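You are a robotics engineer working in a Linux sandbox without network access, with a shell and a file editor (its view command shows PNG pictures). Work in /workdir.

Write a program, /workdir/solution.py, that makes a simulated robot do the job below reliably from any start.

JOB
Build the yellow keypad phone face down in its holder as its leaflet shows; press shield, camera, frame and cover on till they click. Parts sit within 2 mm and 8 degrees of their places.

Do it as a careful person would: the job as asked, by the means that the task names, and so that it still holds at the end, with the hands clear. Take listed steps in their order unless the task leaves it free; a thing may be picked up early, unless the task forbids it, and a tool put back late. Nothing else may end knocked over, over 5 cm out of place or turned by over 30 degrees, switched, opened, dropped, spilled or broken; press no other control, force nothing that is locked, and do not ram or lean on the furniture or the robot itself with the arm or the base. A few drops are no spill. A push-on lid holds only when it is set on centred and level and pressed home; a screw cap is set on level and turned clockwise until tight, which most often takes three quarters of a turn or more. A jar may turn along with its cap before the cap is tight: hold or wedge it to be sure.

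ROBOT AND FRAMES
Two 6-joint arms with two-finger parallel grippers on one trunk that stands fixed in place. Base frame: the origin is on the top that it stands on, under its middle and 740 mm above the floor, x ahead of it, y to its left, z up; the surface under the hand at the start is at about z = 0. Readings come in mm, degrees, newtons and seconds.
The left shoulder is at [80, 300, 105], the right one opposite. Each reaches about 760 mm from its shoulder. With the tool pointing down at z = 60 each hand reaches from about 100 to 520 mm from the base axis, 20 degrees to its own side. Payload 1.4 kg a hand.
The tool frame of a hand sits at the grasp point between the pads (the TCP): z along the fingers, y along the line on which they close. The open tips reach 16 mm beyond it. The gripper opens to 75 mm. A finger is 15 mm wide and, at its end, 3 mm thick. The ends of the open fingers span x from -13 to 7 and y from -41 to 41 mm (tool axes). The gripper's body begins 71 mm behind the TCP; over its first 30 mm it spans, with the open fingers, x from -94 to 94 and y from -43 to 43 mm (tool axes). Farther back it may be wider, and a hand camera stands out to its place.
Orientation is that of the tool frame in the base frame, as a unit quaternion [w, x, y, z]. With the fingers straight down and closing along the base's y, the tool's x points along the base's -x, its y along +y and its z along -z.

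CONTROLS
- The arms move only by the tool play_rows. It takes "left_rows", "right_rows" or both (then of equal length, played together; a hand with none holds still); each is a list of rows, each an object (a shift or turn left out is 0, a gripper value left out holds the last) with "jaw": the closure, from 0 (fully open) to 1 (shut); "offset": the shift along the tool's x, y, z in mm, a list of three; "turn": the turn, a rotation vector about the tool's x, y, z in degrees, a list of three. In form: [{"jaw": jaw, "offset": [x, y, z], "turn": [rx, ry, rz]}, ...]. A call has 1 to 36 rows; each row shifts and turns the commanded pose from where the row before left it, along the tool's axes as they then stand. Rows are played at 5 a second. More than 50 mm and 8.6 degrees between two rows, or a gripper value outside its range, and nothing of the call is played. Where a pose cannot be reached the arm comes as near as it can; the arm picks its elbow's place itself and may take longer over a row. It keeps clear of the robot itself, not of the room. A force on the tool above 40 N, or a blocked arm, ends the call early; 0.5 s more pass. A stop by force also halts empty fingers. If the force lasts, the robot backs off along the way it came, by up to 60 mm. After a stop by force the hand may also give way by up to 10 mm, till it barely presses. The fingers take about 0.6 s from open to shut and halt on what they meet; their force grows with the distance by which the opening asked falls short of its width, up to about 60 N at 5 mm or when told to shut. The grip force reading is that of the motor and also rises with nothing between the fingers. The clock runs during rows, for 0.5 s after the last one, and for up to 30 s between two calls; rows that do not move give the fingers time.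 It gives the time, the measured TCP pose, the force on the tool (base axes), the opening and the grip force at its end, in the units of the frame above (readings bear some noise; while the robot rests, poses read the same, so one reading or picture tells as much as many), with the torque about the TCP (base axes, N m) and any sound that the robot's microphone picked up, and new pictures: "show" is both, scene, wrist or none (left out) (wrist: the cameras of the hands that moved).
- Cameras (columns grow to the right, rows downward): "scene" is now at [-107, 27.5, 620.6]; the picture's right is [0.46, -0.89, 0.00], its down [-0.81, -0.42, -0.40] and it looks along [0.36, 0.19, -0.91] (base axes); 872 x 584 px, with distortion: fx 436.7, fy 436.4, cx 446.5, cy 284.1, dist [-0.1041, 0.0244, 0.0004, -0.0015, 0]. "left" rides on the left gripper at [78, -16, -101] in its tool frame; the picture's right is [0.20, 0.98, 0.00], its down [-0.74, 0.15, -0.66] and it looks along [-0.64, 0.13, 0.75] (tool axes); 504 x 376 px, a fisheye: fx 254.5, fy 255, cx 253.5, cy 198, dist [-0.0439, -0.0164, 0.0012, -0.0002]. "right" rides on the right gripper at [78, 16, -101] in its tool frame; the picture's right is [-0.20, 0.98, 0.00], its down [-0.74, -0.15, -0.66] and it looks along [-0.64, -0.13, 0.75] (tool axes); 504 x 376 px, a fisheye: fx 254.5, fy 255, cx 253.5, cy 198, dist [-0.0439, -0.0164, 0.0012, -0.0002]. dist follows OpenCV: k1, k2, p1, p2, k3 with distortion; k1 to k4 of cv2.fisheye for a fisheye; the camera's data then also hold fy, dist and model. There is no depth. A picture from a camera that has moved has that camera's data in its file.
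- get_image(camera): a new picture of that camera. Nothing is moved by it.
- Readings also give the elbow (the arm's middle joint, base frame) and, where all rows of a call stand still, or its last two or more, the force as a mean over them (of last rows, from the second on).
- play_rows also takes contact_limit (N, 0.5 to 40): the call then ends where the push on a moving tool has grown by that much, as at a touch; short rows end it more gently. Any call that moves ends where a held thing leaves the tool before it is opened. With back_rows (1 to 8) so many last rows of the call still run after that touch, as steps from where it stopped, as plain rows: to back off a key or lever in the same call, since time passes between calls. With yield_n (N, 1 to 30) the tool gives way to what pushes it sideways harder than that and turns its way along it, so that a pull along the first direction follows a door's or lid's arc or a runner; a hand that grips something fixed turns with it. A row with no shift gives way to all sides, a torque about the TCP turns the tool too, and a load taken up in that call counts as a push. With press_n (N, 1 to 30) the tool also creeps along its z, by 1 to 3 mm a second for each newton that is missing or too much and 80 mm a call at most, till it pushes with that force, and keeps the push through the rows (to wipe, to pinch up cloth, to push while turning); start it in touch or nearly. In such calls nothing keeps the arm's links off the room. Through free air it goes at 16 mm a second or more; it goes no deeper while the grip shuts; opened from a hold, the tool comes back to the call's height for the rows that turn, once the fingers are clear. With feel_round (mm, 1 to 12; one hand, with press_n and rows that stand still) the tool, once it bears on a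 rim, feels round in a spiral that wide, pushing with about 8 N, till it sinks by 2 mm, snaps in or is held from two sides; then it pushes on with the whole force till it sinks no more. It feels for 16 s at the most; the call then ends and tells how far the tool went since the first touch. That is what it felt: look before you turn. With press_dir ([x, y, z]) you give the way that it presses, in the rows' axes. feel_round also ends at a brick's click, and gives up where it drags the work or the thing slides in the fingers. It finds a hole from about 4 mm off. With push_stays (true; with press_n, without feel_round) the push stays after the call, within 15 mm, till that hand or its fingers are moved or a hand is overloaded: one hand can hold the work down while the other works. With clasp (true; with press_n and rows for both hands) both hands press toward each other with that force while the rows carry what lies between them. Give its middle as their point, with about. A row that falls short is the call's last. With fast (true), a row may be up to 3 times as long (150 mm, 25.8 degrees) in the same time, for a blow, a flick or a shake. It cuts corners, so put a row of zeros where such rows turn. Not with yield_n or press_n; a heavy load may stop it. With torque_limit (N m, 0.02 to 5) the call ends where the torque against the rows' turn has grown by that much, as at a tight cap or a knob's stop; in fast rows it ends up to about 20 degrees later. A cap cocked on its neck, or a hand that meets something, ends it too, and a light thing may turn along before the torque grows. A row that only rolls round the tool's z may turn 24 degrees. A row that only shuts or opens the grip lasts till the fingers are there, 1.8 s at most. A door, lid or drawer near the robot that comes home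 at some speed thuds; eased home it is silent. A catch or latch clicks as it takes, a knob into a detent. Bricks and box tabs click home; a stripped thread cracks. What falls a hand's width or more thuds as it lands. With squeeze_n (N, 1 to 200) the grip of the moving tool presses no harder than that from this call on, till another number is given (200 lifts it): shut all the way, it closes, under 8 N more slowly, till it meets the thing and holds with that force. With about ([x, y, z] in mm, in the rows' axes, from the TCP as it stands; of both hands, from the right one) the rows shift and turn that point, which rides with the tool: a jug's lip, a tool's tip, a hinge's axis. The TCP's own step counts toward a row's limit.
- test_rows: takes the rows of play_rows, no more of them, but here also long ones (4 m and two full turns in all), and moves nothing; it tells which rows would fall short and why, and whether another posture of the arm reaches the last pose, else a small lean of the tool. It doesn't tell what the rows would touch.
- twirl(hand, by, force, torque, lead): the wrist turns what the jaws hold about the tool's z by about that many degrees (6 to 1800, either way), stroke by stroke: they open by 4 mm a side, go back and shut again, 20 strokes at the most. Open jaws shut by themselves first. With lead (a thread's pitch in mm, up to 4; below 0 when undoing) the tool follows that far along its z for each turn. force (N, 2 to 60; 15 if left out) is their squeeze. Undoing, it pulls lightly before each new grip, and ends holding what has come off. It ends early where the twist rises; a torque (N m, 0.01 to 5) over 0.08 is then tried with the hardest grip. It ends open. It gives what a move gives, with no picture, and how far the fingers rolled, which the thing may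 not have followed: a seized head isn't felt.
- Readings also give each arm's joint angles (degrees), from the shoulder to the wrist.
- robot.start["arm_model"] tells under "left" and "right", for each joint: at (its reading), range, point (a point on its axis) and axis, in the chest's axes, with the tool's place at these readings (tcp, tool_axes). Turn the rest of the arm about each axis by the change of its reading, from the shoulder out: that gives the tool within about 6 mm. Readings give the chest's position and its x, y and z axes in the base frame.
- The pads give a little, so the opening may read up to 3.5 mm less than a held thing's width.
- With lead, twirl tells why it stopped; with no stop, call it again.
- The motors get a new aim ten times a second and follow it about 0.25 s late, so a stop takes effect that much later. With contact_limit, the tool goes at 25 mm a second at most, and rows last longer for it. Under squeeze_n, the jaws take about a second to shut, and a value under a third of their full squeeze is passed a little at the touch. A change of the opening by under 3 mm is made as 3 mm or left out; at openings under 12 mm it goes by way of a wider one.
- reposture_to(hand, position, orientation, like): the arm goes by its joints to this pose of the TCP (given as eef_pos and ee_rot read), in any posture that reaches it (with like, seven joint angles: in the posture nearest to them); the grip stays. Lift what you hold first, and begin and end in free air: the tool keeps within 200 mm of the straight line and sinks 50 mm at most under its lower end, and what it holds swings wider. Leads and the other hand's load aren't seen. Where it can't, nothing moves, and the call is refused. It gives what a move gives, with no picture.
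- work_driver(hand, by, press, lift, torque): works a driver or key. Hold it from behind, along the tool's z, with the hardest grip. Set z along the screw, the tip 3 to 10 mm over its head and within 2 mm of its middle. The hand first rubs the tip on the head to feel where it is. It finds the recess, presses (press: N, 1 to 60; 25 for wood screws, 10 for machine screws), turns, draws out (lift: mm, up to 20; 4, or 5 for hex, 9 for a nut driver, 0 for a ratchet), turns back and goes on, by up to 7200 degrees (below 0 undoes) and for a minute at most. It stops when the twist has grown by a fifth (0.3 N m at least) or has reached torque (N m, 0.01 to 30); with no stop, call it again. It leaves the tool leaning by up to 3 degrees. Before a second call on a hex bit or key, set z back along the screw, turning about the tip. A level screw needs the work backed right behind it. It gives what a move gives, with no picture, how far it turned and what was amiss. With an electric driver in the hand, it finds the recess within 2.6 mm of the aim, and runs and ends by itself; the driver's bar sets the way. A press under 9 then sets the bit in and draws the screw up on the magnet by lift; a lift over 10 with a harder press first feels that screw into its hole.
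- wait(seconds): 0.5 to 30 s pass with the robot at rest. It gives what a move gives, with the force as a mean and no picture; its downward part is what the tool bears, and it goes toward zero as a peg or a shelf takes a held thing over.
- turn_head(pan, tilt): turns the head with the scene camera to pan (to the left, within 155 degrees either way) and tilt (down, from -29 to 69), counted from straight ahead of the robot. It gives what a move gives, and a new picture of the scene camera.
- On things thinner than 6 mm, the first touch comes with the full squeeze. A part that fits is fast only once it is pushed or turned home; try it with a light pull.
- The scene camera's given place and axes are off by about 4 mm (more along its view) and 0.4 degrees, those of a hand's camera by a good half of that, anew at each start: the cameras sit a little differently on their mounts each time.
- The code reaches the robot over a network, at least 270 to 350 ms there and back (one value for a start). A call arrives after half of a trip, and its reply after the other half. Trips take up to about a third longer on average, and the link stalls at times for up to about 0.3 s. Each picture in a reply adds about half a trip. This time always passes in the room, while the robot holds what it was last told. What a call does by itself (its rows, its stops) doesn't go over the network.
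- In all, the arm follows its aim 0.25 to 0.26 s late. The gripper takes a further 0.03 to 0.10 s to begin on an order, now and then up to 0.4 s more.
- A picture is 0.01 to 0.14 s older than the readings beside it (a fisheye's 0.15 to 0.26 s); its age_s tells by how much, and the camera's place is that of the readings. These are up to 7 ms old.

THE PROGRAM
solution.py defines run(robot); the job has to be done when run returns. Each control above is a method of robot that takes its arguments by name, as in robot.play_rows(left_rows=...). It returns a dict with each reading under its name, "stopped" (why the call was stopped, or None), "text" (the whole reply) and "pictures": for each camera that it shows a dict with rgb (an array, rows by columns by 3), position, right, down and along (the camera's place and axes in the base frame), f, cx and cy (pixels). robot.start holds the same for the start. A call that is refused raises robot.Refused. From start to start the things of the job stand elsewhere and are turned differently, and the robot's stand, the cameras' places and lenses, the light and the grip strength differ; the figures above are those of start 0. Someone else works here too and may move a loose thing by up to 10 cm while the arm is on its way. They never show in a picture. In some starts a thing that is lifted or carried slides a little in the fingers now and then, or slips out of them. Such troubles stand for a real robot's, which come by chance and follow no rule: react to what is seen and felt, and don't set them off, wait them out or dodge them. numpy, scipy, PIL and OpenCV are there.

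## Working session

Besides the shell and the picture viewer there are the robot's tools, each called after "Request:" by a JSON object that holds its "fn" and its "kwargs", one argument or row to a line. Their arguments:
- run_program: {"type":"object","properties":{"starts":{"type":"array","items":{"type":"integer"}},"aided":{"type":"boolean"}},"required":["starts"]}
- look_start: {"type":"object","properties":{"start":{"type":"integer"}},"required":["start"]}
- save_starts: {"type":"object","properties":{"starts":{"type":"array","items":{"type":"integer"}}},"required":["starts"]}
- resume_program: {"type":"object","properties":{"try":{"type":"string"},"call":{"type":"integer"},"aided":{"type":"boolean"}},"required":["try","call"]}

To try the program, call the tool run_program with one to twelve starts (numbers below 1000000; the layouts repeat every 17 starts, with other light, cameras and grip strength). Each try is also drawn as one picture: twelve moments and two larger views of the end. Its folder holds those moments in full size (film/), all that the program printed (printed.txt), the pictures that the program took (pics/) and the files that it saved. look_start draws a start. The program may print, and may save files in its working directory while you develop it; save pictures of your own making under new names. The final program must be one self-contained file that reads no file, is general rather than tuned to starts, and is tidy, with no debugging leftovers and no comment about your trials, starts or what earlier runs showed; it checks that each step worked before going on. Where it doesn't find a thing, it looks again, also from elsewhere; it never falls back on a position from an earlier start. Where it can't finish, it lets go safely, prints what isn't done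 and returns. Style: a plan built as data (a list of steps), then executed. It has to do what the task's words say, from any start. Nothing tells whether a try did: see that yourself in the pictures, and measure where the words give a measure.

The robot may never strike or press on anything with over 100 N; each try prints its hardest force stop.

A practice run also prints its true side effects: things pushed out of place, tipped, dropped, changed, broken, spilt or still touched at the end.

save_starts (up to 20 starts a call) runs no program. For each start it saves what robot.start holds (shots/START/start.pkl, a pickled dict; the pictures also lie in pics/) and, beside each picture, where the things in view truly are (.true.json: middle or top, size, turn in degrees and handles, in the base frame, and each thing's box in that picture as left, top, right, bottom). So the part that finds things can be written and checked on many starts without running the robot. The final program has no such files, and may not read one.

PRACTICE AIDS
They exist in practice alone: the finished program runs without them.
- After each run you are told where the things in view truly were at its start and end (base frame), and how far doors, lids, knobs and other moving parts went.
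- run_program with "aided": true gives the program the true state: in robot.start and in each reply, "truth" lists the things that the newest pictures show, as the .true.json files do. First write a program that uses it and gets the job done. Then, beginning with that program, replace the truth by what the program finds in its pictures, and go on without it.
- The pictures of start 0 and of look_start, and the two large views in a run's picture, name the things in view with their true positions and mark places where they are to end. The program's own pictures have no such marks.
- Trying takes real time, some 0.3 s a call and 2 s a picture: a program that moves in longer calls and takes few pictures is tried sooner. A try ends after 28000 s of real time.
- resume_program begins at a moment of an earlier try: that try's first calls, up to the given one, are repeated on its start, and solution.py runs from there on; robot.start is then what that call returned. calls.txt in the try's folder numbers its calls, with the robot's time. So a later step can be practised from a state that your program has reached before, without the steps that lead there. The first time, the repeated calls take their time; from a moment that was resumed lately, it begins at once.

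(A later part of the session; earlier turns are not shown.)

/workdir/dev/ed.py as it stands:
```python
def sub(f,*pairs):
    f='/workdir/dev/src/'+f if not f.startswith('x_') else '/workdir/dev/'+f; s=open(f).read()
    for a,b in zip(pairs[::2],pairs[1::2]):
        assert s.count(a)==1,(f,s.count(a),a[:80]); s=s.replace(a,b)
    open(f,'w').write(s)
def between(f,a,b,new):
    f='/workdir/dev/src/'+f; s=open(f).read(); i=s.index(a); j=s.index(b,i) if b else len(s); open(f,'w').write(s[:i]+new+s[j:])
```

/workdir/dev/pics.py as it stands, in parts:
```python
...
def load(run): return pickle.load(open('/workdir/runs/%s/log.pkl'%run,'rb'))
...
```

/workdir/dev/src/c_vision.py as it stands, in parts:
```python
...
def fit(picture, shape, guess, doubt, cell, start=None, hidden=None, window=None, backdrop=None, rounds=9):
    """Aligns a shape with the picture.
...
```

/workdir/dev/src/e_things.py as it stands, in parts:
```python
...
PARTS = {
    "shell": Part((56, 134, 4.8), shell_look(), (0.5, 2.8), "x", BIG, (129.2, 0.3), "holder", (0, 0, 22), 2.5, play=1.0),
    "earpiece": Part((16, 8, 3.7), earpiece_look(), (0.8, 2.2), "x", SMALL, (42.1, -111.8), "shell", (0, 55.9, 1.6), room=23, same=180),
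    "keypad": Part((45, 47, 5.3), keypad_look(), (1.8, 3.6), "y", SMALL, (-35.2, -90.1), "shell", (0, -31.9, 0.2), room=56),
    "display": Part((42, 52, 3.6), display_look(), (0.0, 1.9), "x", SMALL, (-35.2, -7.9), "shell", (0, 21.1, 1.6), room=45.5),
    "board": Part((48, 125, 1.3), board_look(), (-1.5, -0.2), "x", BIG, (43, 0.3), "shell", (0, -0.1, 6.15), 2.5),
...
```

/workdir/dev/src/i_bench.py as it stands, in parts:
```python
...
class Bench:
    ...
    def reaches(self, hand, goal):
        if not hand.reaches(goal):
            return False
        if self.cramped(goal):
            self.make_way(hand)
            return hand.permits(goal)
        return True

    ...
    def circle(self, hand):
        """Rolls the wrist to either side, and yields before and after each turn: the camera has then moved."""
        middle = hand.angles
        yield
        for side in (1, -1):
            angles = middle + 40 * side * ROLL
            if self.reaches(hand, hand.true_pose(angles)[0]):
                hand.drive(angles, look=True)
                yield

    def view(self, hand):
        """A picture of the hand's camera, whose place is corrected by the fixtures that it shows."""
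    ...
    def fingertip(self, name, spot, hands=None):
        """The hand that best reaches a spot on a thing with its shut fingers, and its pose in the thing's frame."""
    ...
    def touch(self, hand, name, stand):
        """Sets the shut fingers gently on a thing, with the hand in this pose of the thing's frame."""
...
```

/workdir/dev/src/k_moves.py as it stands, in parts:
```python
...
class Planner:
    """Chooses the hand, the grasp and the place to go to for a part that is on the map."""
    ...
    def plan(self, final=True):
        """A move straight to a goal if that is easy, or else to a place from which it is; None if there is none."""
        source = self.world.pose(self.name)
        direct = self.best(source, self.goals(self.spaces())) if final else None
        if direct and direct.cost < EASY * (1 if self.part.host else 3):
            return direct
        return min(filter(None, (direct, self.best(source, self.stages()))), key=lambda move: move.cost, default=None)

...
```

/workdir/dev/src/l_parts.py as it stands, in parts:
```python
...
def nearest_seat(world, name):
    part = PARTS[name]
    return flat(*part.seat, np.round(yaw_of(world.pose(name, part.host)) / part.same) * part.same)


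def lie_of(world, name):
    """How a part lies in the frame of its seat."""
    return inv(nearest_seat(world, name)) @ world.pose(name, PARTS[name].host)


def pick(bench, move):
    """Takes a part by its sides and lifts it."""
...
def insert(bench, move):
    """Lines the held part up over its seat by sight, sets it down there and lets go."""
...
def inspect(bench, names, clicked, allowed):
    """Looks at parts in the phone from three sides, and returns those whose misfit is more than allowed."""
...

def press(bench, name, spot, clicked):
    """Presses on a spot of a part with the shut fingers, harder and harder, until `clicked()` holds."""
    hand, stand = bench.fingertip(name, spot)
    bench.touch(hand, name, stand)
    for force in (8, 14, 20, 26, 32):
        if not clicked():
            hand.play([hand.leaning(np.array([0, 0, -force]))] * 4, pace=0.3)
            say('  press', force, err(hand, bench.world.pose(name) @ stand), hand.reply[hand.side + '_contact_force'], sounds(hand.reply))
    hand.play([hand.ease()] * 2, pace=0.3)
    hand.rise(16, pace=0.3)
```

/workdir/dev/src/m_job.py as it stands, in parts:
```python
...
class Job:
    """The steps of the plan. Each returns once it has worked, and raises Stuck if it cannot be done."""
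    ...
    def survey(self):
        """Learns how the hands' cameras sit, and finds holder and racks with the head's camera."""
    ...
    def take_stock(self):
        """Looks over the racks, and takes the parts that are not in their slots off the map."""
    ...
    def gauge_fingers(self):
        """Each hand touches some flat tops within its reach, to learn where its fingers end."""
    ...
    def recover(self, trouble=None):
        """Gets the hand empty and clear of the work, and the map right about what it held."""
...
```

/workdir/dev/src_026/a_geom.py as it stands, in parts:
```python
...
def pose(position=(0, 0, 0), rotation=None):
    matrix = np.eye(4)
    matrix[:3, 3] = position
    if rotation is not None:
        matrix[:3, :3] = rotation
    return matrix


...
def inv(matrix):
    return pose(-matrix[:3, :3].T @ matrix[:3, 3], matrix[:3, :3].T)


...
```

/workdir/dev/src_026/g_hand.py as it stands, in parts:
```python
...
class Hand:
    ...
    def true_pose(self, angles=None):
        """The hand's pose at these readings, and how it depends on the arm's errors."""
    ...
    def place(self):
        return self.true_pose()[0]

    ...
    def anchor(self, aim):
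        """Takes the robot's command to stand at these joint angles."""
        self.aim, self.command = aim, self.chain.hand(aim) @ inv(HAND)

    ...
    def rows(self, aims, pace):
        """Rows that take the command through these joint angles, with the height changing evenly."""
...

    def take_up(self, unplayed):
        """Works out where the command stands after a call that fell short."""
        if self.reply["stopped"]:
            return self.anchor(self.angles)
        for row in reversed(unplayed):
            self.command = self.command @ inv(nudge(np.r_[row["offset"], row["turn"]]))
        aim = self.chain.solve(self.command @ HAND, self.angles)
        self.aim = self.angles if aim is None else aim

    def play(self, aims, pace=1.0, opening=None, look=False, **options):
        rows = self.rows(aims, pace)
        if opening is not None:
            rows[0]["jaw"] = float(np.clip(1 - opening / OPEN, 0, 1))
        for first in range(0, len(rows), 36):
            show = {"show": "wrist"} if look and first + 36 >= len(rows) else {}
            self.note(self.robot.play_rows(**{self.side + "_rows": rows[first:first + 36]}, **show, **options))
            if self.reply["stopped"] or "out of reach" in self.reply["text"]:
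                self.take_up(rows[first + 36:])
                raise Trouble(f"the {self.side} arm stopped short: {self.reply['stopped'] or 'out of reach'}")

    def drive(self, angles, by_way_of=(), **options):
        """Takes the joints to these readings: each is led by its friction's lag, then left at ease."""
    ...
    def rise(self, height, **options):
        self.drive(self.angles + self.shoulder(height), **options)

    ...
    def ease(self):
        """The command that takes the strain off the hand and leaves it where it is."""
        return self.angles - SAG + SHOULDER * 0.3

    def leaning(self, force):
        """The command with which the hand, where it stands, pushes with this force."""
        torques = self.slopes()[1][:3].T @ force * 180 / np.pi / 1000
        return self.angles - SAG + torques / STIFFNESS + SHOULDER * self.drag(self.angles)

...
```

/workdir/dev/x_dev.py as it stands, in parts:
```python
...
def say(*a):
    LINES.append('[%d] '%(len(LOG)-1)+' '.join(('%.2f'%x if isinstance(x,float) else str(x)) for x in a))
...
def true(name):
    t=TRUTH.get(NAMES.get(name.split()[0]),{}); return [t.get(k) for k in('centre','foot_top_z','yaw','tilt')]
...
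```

```bash
cd /workdir/dev; cat > oor.py <<'EOF'
import pickle,glob,sys,numpy as np
from scipy.spatial.transform import Rotation as R
np.set_printoptions(precision=1,suppress=True,linewidth=200)
def P(o,s):
    T=np.eye(4); q=o[s+'_ee_rot']; T[:3,:3]=R.from_quat([*q[1:],q[0]]).as_matrix(); T[:3,3]=o[s+'_eef_pos']; return T
def N(r):
    T=np.eye(4); T[:3,3]=r.get('offset',[0,0,0]); T[:3,:3]=R.from_rotvec(r.get('turn',[0,0,0]),degrees=True).as_matrix(); return T
def d(A,B):
    D=np.linalg.inv(A)@B; return f"{np.linalg.norm(D[:3,3]):.0f}mm/{np.degrees(R.from_matrix(D[:3,:3]).magnitude()):.0f}d"
for f in sorted(glob.glob('/workdir/runs/*/log.pkl')):
    import os
    lt=f.replace('log.pkl','../'+f.split('/')[3]+'/calls.txt')
    try: L=pickle.load(open(f,'rb'))
    except Exception as e: continue
    L=L[0] if isinstance(L,tuple) else L; c=0
    for i,e in enumerate(L[:-1]):
        try: n,k,o=e
        except: break
        if n=='play_rows' and 'out of reach' in o.get('text',''):
            s='left' if 'left_rows' in k else 'right'
            prev=[x[2] for x in L[:i] if s+'_eef_pos' in x[2]][-1]
            want=P(prev,s)
            for r in k[s+'_rows']: want=want@N(r)
            nxt=[x for x in L[i+1:] if x[0]=='play_rows' and s+'_rows' in x[1]]
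            if not nxt: continue
            A,B=P(o,s),want.copy()
            for r in nxt[0][1][s+'_rows']: A=A@N(r); B=B@N(r)
            t=[l for l in o['text'].split('\n') if 'out of reach' in l][0]
            print(f.split('/')[3],i,len(k[s+'_rows']),'short',d(want,P(o,s)),'| next: if reset',d(A,P(nxt[0][2],s)),'if kept',d(B,P(nxt[0][2],s)),'oor' if 'out of reach' in nxt[0][2]['text'] else '',o['stopped'],t[56:190]); c+=1
            if c>2: break
EOF
python oor.py
```

```text
014_start0 62 9 short 36mm/0d | next: if reset 4mm/0d if kept 33mm/0d  None : row 4 (row 4: the arm would meet the robot's body; short by 13.0 mm and 0.0 degrees)
020_start8 288 7 short 1mm/1d | next: if reset 2mm/0d if kept 3mm/1d  None n: row 4 (row 4: joint 4 at its end (1 is at the shoulder); short by 5.0 mm and 2.0 degrees)
020_start8 470 36 short 19mm/2d | next: if reset 6mm/1d if kept 10mm/1d  None : row 33 (row 33: the arm would meet the other arm; short by 13.0 mm and 1.0 degrees)
029_start24 578 26 short 29mm/70d | next: if reset 547mm/89d if kept 510mm/37d oor None : row 13 (row 13: the arm would meet the other arm; short by 1.0 mm and 7.0 degrees)
029_start24 579 36 short 547mm/89d | next: if reset 287mm/32d if kept 629mm/119d oor None : row 17 (row 17: the arm would meet the robot's body; short by 26.0 mm and 3.0 degrees)
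029_start24 580 36 short 287mm/32d | next: if reset 595mm/54d if kept 348mm/25d oor None : row 7 (row 7: the arm would meet the other arm; short by 27.0 mm and 2.0 degrees)
029_start27 113 29 short 184mm/70d | next: if reset 184mm/69d if kept 3mm/1d oor None : row 10 (row 10: joint 2 at its end (1 is at the shoulder); short by 6.0 mm and 4.0 degrees)
029_start27 114 25 short 184mm/69d | next: if reset 1mm/0d if kept 184mm/69d  None : row 1 (row 1: joint 2 at its end (1 is at the shoulder); short by 6.0 mm and 3.0 degrees)
034_start32 173 16 short 30mm/40d | next: if reset 1mm/1d if kept 30mm/39d  None n: row 7 (row 7: the arm would meet the robot's body; short by 4.0 mm and 5.0 degrees)
034_start32 182 15 short 143mm/12d | next: if reset 145mm/16d if kept 134mm/28d oor None n: row 3 (row 3: the arm would meet the robot's body; short by 13.0 mm and 4.0 degrees)
034_start32 183 21 short 145mm/16d | next: if reset 147mm/71d if kept 208mm/55d oor None n: row 1 (row 1: the arm would meet the robot's body; short by 31.0 mm and 5.0 degrees)
```

```bash
cd /workdir/dev; cat > e_tmp.py <<'EOF'
from ed import *
between('g_hand.py','    def take_up(self, unplayed):','    def play(self','')
sub('g_hand.py','''                self.take_up(rows[first + 36:])
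''','''                self.anchor(self.angles)
''')
sub('i_bench.py','''            if self.reaches(hand, hand.true_pose(angles)[0]):
                hand.drive(angles, look=True)
                yield
''','''            if self.reaches(hand, hand.true_pose(angles)[0]):
                with contextlib.suppress(Trouble):
                    hand.drive(angles, look=True)
                yield
''')
sub('l_parts.py','''def press(bench, name, spot, clicked):''','''def coax(bench, name):
    """Sets the shut fingers on a part that rests on its guides, and drags it along till it drops in and stops."""
    world, part = bench.world, PARTS[name]
    hand, stand = bench.fingertip(name, (0, 0, part.size[2]))
    offset = (world.pose(part.host) @ nearest_seat(world, name))[:2, :2] @ lie_of(world, name)[:2, 3]
    bench.touch(hand, name, stand)
    start, way = hand.place[:2, 3], -offset / np.linalg.norm(offset)
    for force in (1.0, 2.0, 3.0, 4.0, 5.0):
        hand.play([hand.leaning(np.r_[force * way, -4.0])] * 4, pace=0.3, look=True)
        say('  drag', force, offset, hand.place[:2, 3] - start, hand.place[2, 3], hand.reply[hand.side + '_contact_force'], true(name))
        if (hand.place[:2, 3] - start) @ way > np.linalg.norm(offset) + 1:
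            break
    hand.play([hand.ease()] * 2, pace=0.3)
    hand.rise(16, pace=0.3)


def press(bench, name, spot, clicked):''')
EOF
python e_tmp.py
cat > x_coax.py <<'EOF'
CAP=330
def experiment(robot):
    job=Job(robot); bench,world=job.bench,job.world
    job.survey(); job.take_stock(); job.gauge_fingers(); job.fit('shell'); job.fit('board')
    rng=np.random.default_rng(int(abs(robot.start['left_eef_pos'][0])*10))
    for name in ('sim','motor','speaker'):
        say('=====',name)
        try:
            move=Planner(bench,name).plan()
            if not move.berth.seat: say('TRIAL staged'); continue
            a=rng.uniform(0,6.28); r=rng.uniform(1.3,2.2)
            move.berth.place=pose((r*np.cos(a),r*np.sin(a),0))@move.berth.place
            part=PARTS[name]; play=part.play; job.move=move
            pick(bench,move); part.play=1.0; d=part.depth; part.depth=4; insert(bench,move); part.play=play; part.depth=d
            say('TRIAL',name,'offset',r*np.cos(a),r*np.sin(a),'grip',move.grasp.kind)
            for k in range(3):
                if not inspect(bench,[name],set(),1.0): break
                coax(bench,name)
        except Trouble as t: job.recover(t)
EOF
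./mk.sh x_dev.py x_coax.py
```

```text
(no output)
```

Request:
{"fn": "run_program", "kwargs": {
  "starts": [1,3,4,7,9,13],
  "aided": true
}}

```text
start 1: the program ran to its end; ended at 624 s after 218 calls; force stops 0; side effects: none; picture: runs/035_start1/film.png
truly, at the start (base frame, mm): front shell middle [387.0, 94.0, 18.0], turned -84.0 degrees; rubber keypad middle [184.0, -143.0, 16.0], turned -94.0 degrees; display module middle [455.0, -30.0, 6.0], turned -140.0 degrees; blue earpiece middle [156.0, -218.0, 15.0], turned -94.0 degrees; circuit board middle [378.0, 179.0, 15.0], turned -84.0 degrees; torch lamp middle [347.0, -212.0, 8.0], turned -12.0 degrees; vibration motor middle [306.0, -228.0, 16.0], turned -94.0 degrees; ringer speaker middle [346.0, -231.0, 15.0], turned -94.0 degrees; sim card middle [384.0, -233.0, 13.0], turned -94.0 degrees; green battery middle [351.0, -154.0, 16.0], turned -94.0 degrees; shield can middle [230.0, 27.0, 2.0], turned 141.0 degrees; square camera middle [231.0, -223.0, 15.0], turned -94.0 degrees; inner frame middle [369.0, 265.0, 18.0], turned -84.0 degrees; battery cover middle [361.0, 351.0, 17.0], turned -84.0 degrees; zoom lens middle [330.0, -372.0, 48.0], turned -90.0 degrees; housing rack middle [374.0, 222.0, 7.0], turned -84.0 degrees
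truly, at the end (base frame, mm): front shell middle [345.0, -30.0, 27.0], turned -90.0 degrees; rubber keypad middle [184.0, -143.0, 16.0], turned -94.0 degrees; display module middle [455.0, -30.0, 6.0], turned -140.0 degrees; blue earpiece middle [156.0, -218.0, 15.0], turned -94.0 degrees; circuit board middle [345.0, -29.0, 29.0], turned -90.0 degrees; torch lamp middle [347.0, -212.0, 8.0], turned -12.0 degrees; vibration motor middle [377.0, -13.0, 31.0], turned -91.0 degrees; ringer speaker middle [292.0, -33.0, 32.0], turned -90.0 degrees; sim card middle [335.0, -29.0, 29.0], turned -90.0 degrees; green battery middle [351.0, -154.0, 16.0], turned -94.0 degrees; shield can middle [230.0, 27.0, 2.0], turned 141.0 degrees; square camera middle [231.0, -223.0, 15.0], turned -94.0 degrees; inner frame middle [369.0, 265.0, 18.0], turned -84.0 degrees; battery cover middle [361.0, 351.0, 17.0], turned -84.0 degrees; small parts rack middle [271.0, -184.0, 7.0], turned -94.0 degrees; sim tray packet middle [305.0, 475.0, 14.0], turned -15.0 degrees
calls 219 troubles -1

start 3: the program ran to its end; ended at 507 s after 169 calls; force stops 0; side effects: none; picture: runs/035_start3/film.png
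truly, at the start (base frame, mm): front shell middle [370.0, -18.0, 18.0], turned -88.0 degrees; rubber keypad middle [277.0, -243.0, 16.0], turned -91.0 degrees; display module middle [182.0, -55.0, 2.0], turned -36.0 degrees; blue earpiece middle [254.0, -319.0, 15.0], turned -91.0 degrees; circuit board middle [367.0, 68.0, 15.0], turned -88.0 degrees; torch lamp middle [205.0, -221.0, 2.0], turned -97.0 degrees; vibration motor middle [404.0, -321.0, 16.0], turned -91.0 degrees; ringer speaker middle [444.0, -322.0, 15.0], turned -91.0 degrees; sim card middle [482.0, -322.0, 13.0], turned -91.0 degrees; green battery middle [445.0, -245.0, 16.0], turned -91.0 degrees; shield can middle [211.0, -121.0, 2.0], turned -55.0 degrees; square camera middle [329.0, -320.0, 15.0], turned -91.0 degrees; inner frame middle [365.0, 154.0, 18.0], turned -88.0 degrees; battery cover middle [362.0, 240.0, 17.0], turned -88.0 degrees; small parts rack middle [367.0, -279.0, 7.0], turned -91.0 degrees; sim tray packet middle [305.0, 375.0, 14.0], turned -15.0 degrees
truly, at the end (base frame, mm): front shell middle [345.0, -130.0, 27.0], turned -90.0 degrees; rubber keypad middle [277.0, -243.0, 16.0], turned -91.0 degrees; display module middle [182.0, -55.0, 2.0], turned -36.0 degrees; blue earpiece middle [254.0, -319.0, 15.0], turned -91.0 degrees; circuit board middle [346.0, -130.0, 29.0], turned -90.0 degrees; torch lamp middle [205.0, -221.0, 2.0], turned -97.0 degrees; vibration motor middle [379.0, -114.0, 31.0], turned -91.0 degrees; ringer speaker middle [294.0, -132.0, 31.0], turned -90.0 degrees; sim card middle [336.0, -130.0, 29.0], turned -90.0 degrees; green battery middle [445.0, -245.0, 16.0], turned -91.0 degrees; shield can middle [211.0, -121.0, 2.0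], turned -55.0 degrees; square camera middle [329.0, -320.0, 15.0], turned -91.0 degrees; inner frame middle [365.0, 154.0, 18.0], turned -88.0 degrees; battery cover middle [362.0, 240.0, 17.0], turned -88.0 degrees; small parts rack middle [367.0, -279.0, 7.0], turned -91.0 degrees; sim tray packet middle [305.0, 375.0, 14.0], turned -15.0 degrees
calls 170 troubles 0

start 4: the program ran to its end; ended at 600 s after 204 calls; force stops 0; side effects: none; picture: runs/035_start4/film.png
truly, at the start (base frame, mm): front shell middle [368.0, 91.0, 18.0], turned -92.0 degrees; rubber keypad middle [202.0, -132.0, 16.0], turned -87.0 degrees; display module middle [135.0, -206.0, 5.0], turned 100.0 degrees; blue earpiece middle [183.0, -210.0, 15.0], turned -87.0 degrees; circuit board middle [371.0, 177.0, 15.0], turned -92.0 degrees; torch lamp middle [485.0, -22.0, 2.0], turned -89.0 degrees; vibration motor middle [333.0, -203.0, 16.0], turned -87.0 degrees; ringer speaker middle [373.0, -201.0, 15.0], turned -87.0 degrees; sim card middle [411.0, -200.0, 13.0], turned -87.0 degrees; green battery middle [370.0, -125.0, 16.0], turned -87.0 degrees; shield can middle [483.0, -122.0, 2.0], turned 33.0 degrees; square camera middle [258.0, -206.0, 15.0], turned -87.0 degrees; inner frame middle [374.0, 263.0, 18.0], turned -92.0 degrees; battery cover middle [377.0, 349.0, 17.0], turned -92.0 degrees; zoom lens middle [330.0, -372.0, 48.0], turned -90.0 degrees; housing rack middle [373.0, 220.0, 7.0], turned -92.0 degrees
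truly, at the end (base frame, mm): front shell middle [345.0, -30.0, 27.0], turned -90.0 degrees; rubber keypad middle [202.0, -132.0, 16.0], turned -87.0 degrees; display module middle [135.0, -206.0, 5.0], turned 100.0 degrees; blue earpiece middle [183.0, -210.0, 15.0], turned -87.0 degrees; circuit board middle [345.0, -31.0, 29.0], turned -90.0 degrees; torch lamp middle [485.0, -22.0, 2.0], turned -89.0 degrees; vibration motor middle [378.0, -15.0, 31.0], turned -89.0 degrees; ringer speaker middle [293.0, -33.0, 31.0], turned -89.0 degrees; sim card middle [334.0, -28.0, 30.0], turned -91.0 degrees; green battery middle [370.0, -125.0, 16.0], turned -87.0 degrees; shield can middle [483.0, -122.0, 2.0], turned 33.0 degrees; square camera middle [258.0, -207.0, 15.0], turned -87.0 degrees; inner frame middle [374.0, 263.0, 18.0], turned -92.0 degrees; battery cover middle [377.0, 349.0, 17.0], turned -92.0 degrees; small parts rack middle [293.0, -163.0, 7.0], turned -87.0 degrees; sim tray packet middle [305.0, 475.0, 14.0], turned -15.0 degrees
calls 205 troubles -1

start 7: the program ran to its end; ended at 545 s after 178 calls; force stops 0; side effects: none; picture: runs/035_start7/film.png
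truly, at the start (base frame, mm): front shell middle [302.0, 115.0, 18.0], turned -70.0 degrees; rubber keypad middle [275.0, -130.0, 16.0], turned -90.0 degrees; display module middle [180.0, -50.0, 2.0], turned 91.0 degrees; blue earpiece middle [253.0, -207.0, 15.0], turned -90.0 degrees; circuit board middle [273.0, 196.0, 15.0], turned -70.0 degrees; torch lamp middle [446.0, 8.0, 2.0], turned -40.0 degrees; vibration motor middle [403.0, -207.0, 16.0], turned -90.0 degrees; ringer speaker middle [443.0, -207.0, 15.0], turned -90.0 degrees; sim card middle [481.0, -207.0, 13.0], turned -90.0 degrees; green battery middle [443.0, -130.0, 16.0], turned -90.0 degrees; shield can middle [496.0, 28.0, 2.0], turned 4.0 degrees; square camera middle [328.0, -207.0, 15.0], turned -90.0 degrees; inner frame middle [244.0, 277.0, 18.0], turned -70.0 degrees; battery cover middle [215.0, 358.0, 17.0], turned -70.0 degrees; zoom lens middle [330.0, -372.0, 48.0], turned -90.0 degrees; clamp nut middle [315.0, -305.0, 12.0], turned -90.0 degrees
truly, at the end (base frame, mm): front shell middle [345.0, -30.0, 27.0], turned -90.0 degrees; rubber keypad middle [275.0, -130.0, 16.0], turned -90.0 degrees; display module middle [180.0, -50.0, 2.0], turned 91.0 degrees; blue earpiece middle [253.0, -207.0, 15.0], turned -90.0 degrees; circuit board middle [346.0, -29.0, 29.0], turned -90.0 degrees; torch lamp middle [446.0, 8.0, 2.0], turned -40.0 degrees; vibration motor middle [376.0, -14.0, 33.0], turned -90.0 degrees; ringer speaker middle [293.0, -32.0, 31.0], turned -90.0 degrees; sim card middle [335.0, -29.0, 29.0], turned -90.0 degrees; green battery middle [443.0, -130.0, 16.0], turned -90.0 degrees; shield can middle [496.0, 28.0, 2.0], turned 4.0 degrees; square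 camera middle [328.0, -207.0, 15.0], turned -90.0 degrees; inner frame middle [244.0, 277.0, 18.0], turned -70.0 degrees; battery cover middle [215.0, 358.0, 17.0], turned -70.0 degrees; small parts rack middle [365.0, -165.0, 7.0], turned -90.0 degrees; sim tray packet middle [305.0, 475.0, 14.0], turned -15.0 degrees
calls 179 troubles -1

start 9: the program ran to its end; ended at 691 s after 235 calls; force stops 0; side effects: none; picture: runs/035_start9/film.png
truly, at the start (base frame, mm): front shell middle [411.0, 99.0, 18.0], turned -86.0 degrees; rubber keypad middle [174.0, -121.0, 16.0], turned -93.0 degrees; display module middle [224.0, 34.0, 2.0], turned -152.0 degrees; blue earpiece middle [149.0, -197.0, 15.0], turned -93.0 degrees; circuit board middle [405.0, 185.0, 15.0], turned -86.0 degrees; torch lamp middle [445.0, -80.0, 2.0], turned 87.0 degrees; vibration motor middle [299.0, -203.0, 16.0], turned -93.0 degrees; ringer speaker middle [338.0, -205.0, 15.0], turned -93.0 degrees; sim card middle [376.0, -207.0, 13.0], turned -93.0 degrees; green battery middle [342.0, -128.0, 16.0], turned -93.0 degrees; shield can middle [486.0, -42.0, 2.0], turned 74.0 degrees; square camera middle [224.0, -200.0, 15.0], turned -93.0 degrees; inner frame middle [398.0, 271.0, 18.0], turned -86.0 degrees; battery cover middle [392.0, 357.0, 17.0], turned -86.0 degrees; housing rack middle [402.0, 228.0, 7.0], turned -86.0 degrees; zoom lens middle [330.0, -372.0, 48.0], turned -90.0 degrees
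truly, at the end (base frame, mm): front shell middle [345.0, -30.0, 27.0], turned -90.0 degrees; rubber keypad middle [174.0, -121.0, 16.0], turned -93.0 degrees; display module middle [224.0, 34.0, 2.0], turned -152.0 degrees; blue earpiece middle [149.0, -197.0, 15.0], turned -93.0 degrees; circuit board middle [346.0, -30.0, 29.0], turned -90.0 degrees; torch lamp middle [445.0, -80.0, 2.0], turned 87.0 degrees; vibration motor middle [377.0, -13.0, 32.0], turned -93.0 degrees; ringer speaker middle [292.0, -33.0, 33.0], turned -91.0 degrees; sim card middle [335.0, -30.0, 29.0], turned -90.0 degrees; green battery middle [342.0, -128.0, 16.0], turned -93.0 degrees; shield can middle [486.0, -42.0, 2.0], turned 74.0 degrees; square camera middle [224.0, -200.0, 15.0], turned -93.0 degrees; inner frame middle [398.0, 271.0, 18.0], turned -86.0 degrees; battery cover middle [392.0, 357.0, 17.0], turned -86.0 degrees; small parts rack middle [262.0, -160.0, 7.0], turned -93.0 degrees; sim tray packet middle [305.0, 475.0, 14.0], turned -15.0 degrees
calls 236 troubles 0

start 13: the program ran to its end; ended at 518 s after 183 calls; force stops 0; side effects: none; picture: runs/035_start13/film.png
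truly, at the start (base frame, mm): front shell middle [295.0, 268.0, 18.0], turned -86.0 degrees; rubber keypad middle [204.0, 52.0, 16.0], turned -86.0 degrees; display module middle [466.0, 289.0, 2.0], turned 165.0 degrees; blue earpiece middle [188.0, -27.0, 15.0], turned -86.0 degrees; circuit board middle [289.0, 353.0, 15.0], turned -86.0 degrees; torch lamp middle [290.0, 19.0, 8.0], turned -111.0 degrees; vibration motor middle [337.0, -17.0, 16.0], turned -86.0 degrees; ringer speaker middle [377.0, -14.0, 15.0], turned -86.0 degrees; sim card middle [415.0, -11.0, 13.0], turned -86.0 degrees; green battery middle [372.0, 63.0, 16.0], turned -86.0 degrees; shield can middle [406.0, -118.0, 2.0], turned 31.0 degrees; square camera middle [262.0, -22.0, 15.0], turned -86.0 degrees; inner frame middle [284.0, 439.0, 18.0], turned -86.0 degrees; battery cover middle [278.0, 525.0, 17.0], turned -86.0 degrees; screen bracket middle [425.0, -264.0, 9.0], turned -90.0 degrees; dimmer knob middle [365.0, -242.0, 9.0], turned -90.0 degrees
truly, at the end (base frame, mm): front shell middle [345.0, 170.0, 27.0], turned -90.0 degrees; rubber keypad middle [204.0, 52.0, 16.0], turned -86.0 degrees; display module middle [466.0, 289.0, 2.0], turned 165.0 degrees; blue earpiece middle [187.0, -27.0, 15.0], turned -86.0 degrees; circuit board middle [345.0, 169.0, 29.0], turned -90.0 degrees; torch lamp middle [290.0, 19.0, 8.0], turned -111.0 degrees; vibration motor middle [378.0, 187.0, 32.0], turned -90.0 degrees; ringer speaker middle [293.0, 168.0, 31.0], turned -90.0 degrees; sim card middle [335.0, 169.0, 29.0], turned -90.0 degrees; green battery middle [372.0, 63.0, 16.0], turned -86.0 degrees; shield can middle [406.0, -118.0, 2.0], turned 31.0 degrees; square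 camera middle [262.0, -22.0, 15.0], turned -86.0 degrees; inner frame middle [284.0, 439.0, 18.0], turned -86.0 degrees; battery cover middle [278.0, 525.0, 17.0], turned -86.0 degrees; small parts rack middle [296.0, 23.0, 7.0], turned -86.0 degrees; microscope base middle [330.0, -470.0, 20.0], turned -90.0 degrees
calls 184 troubles 0
```

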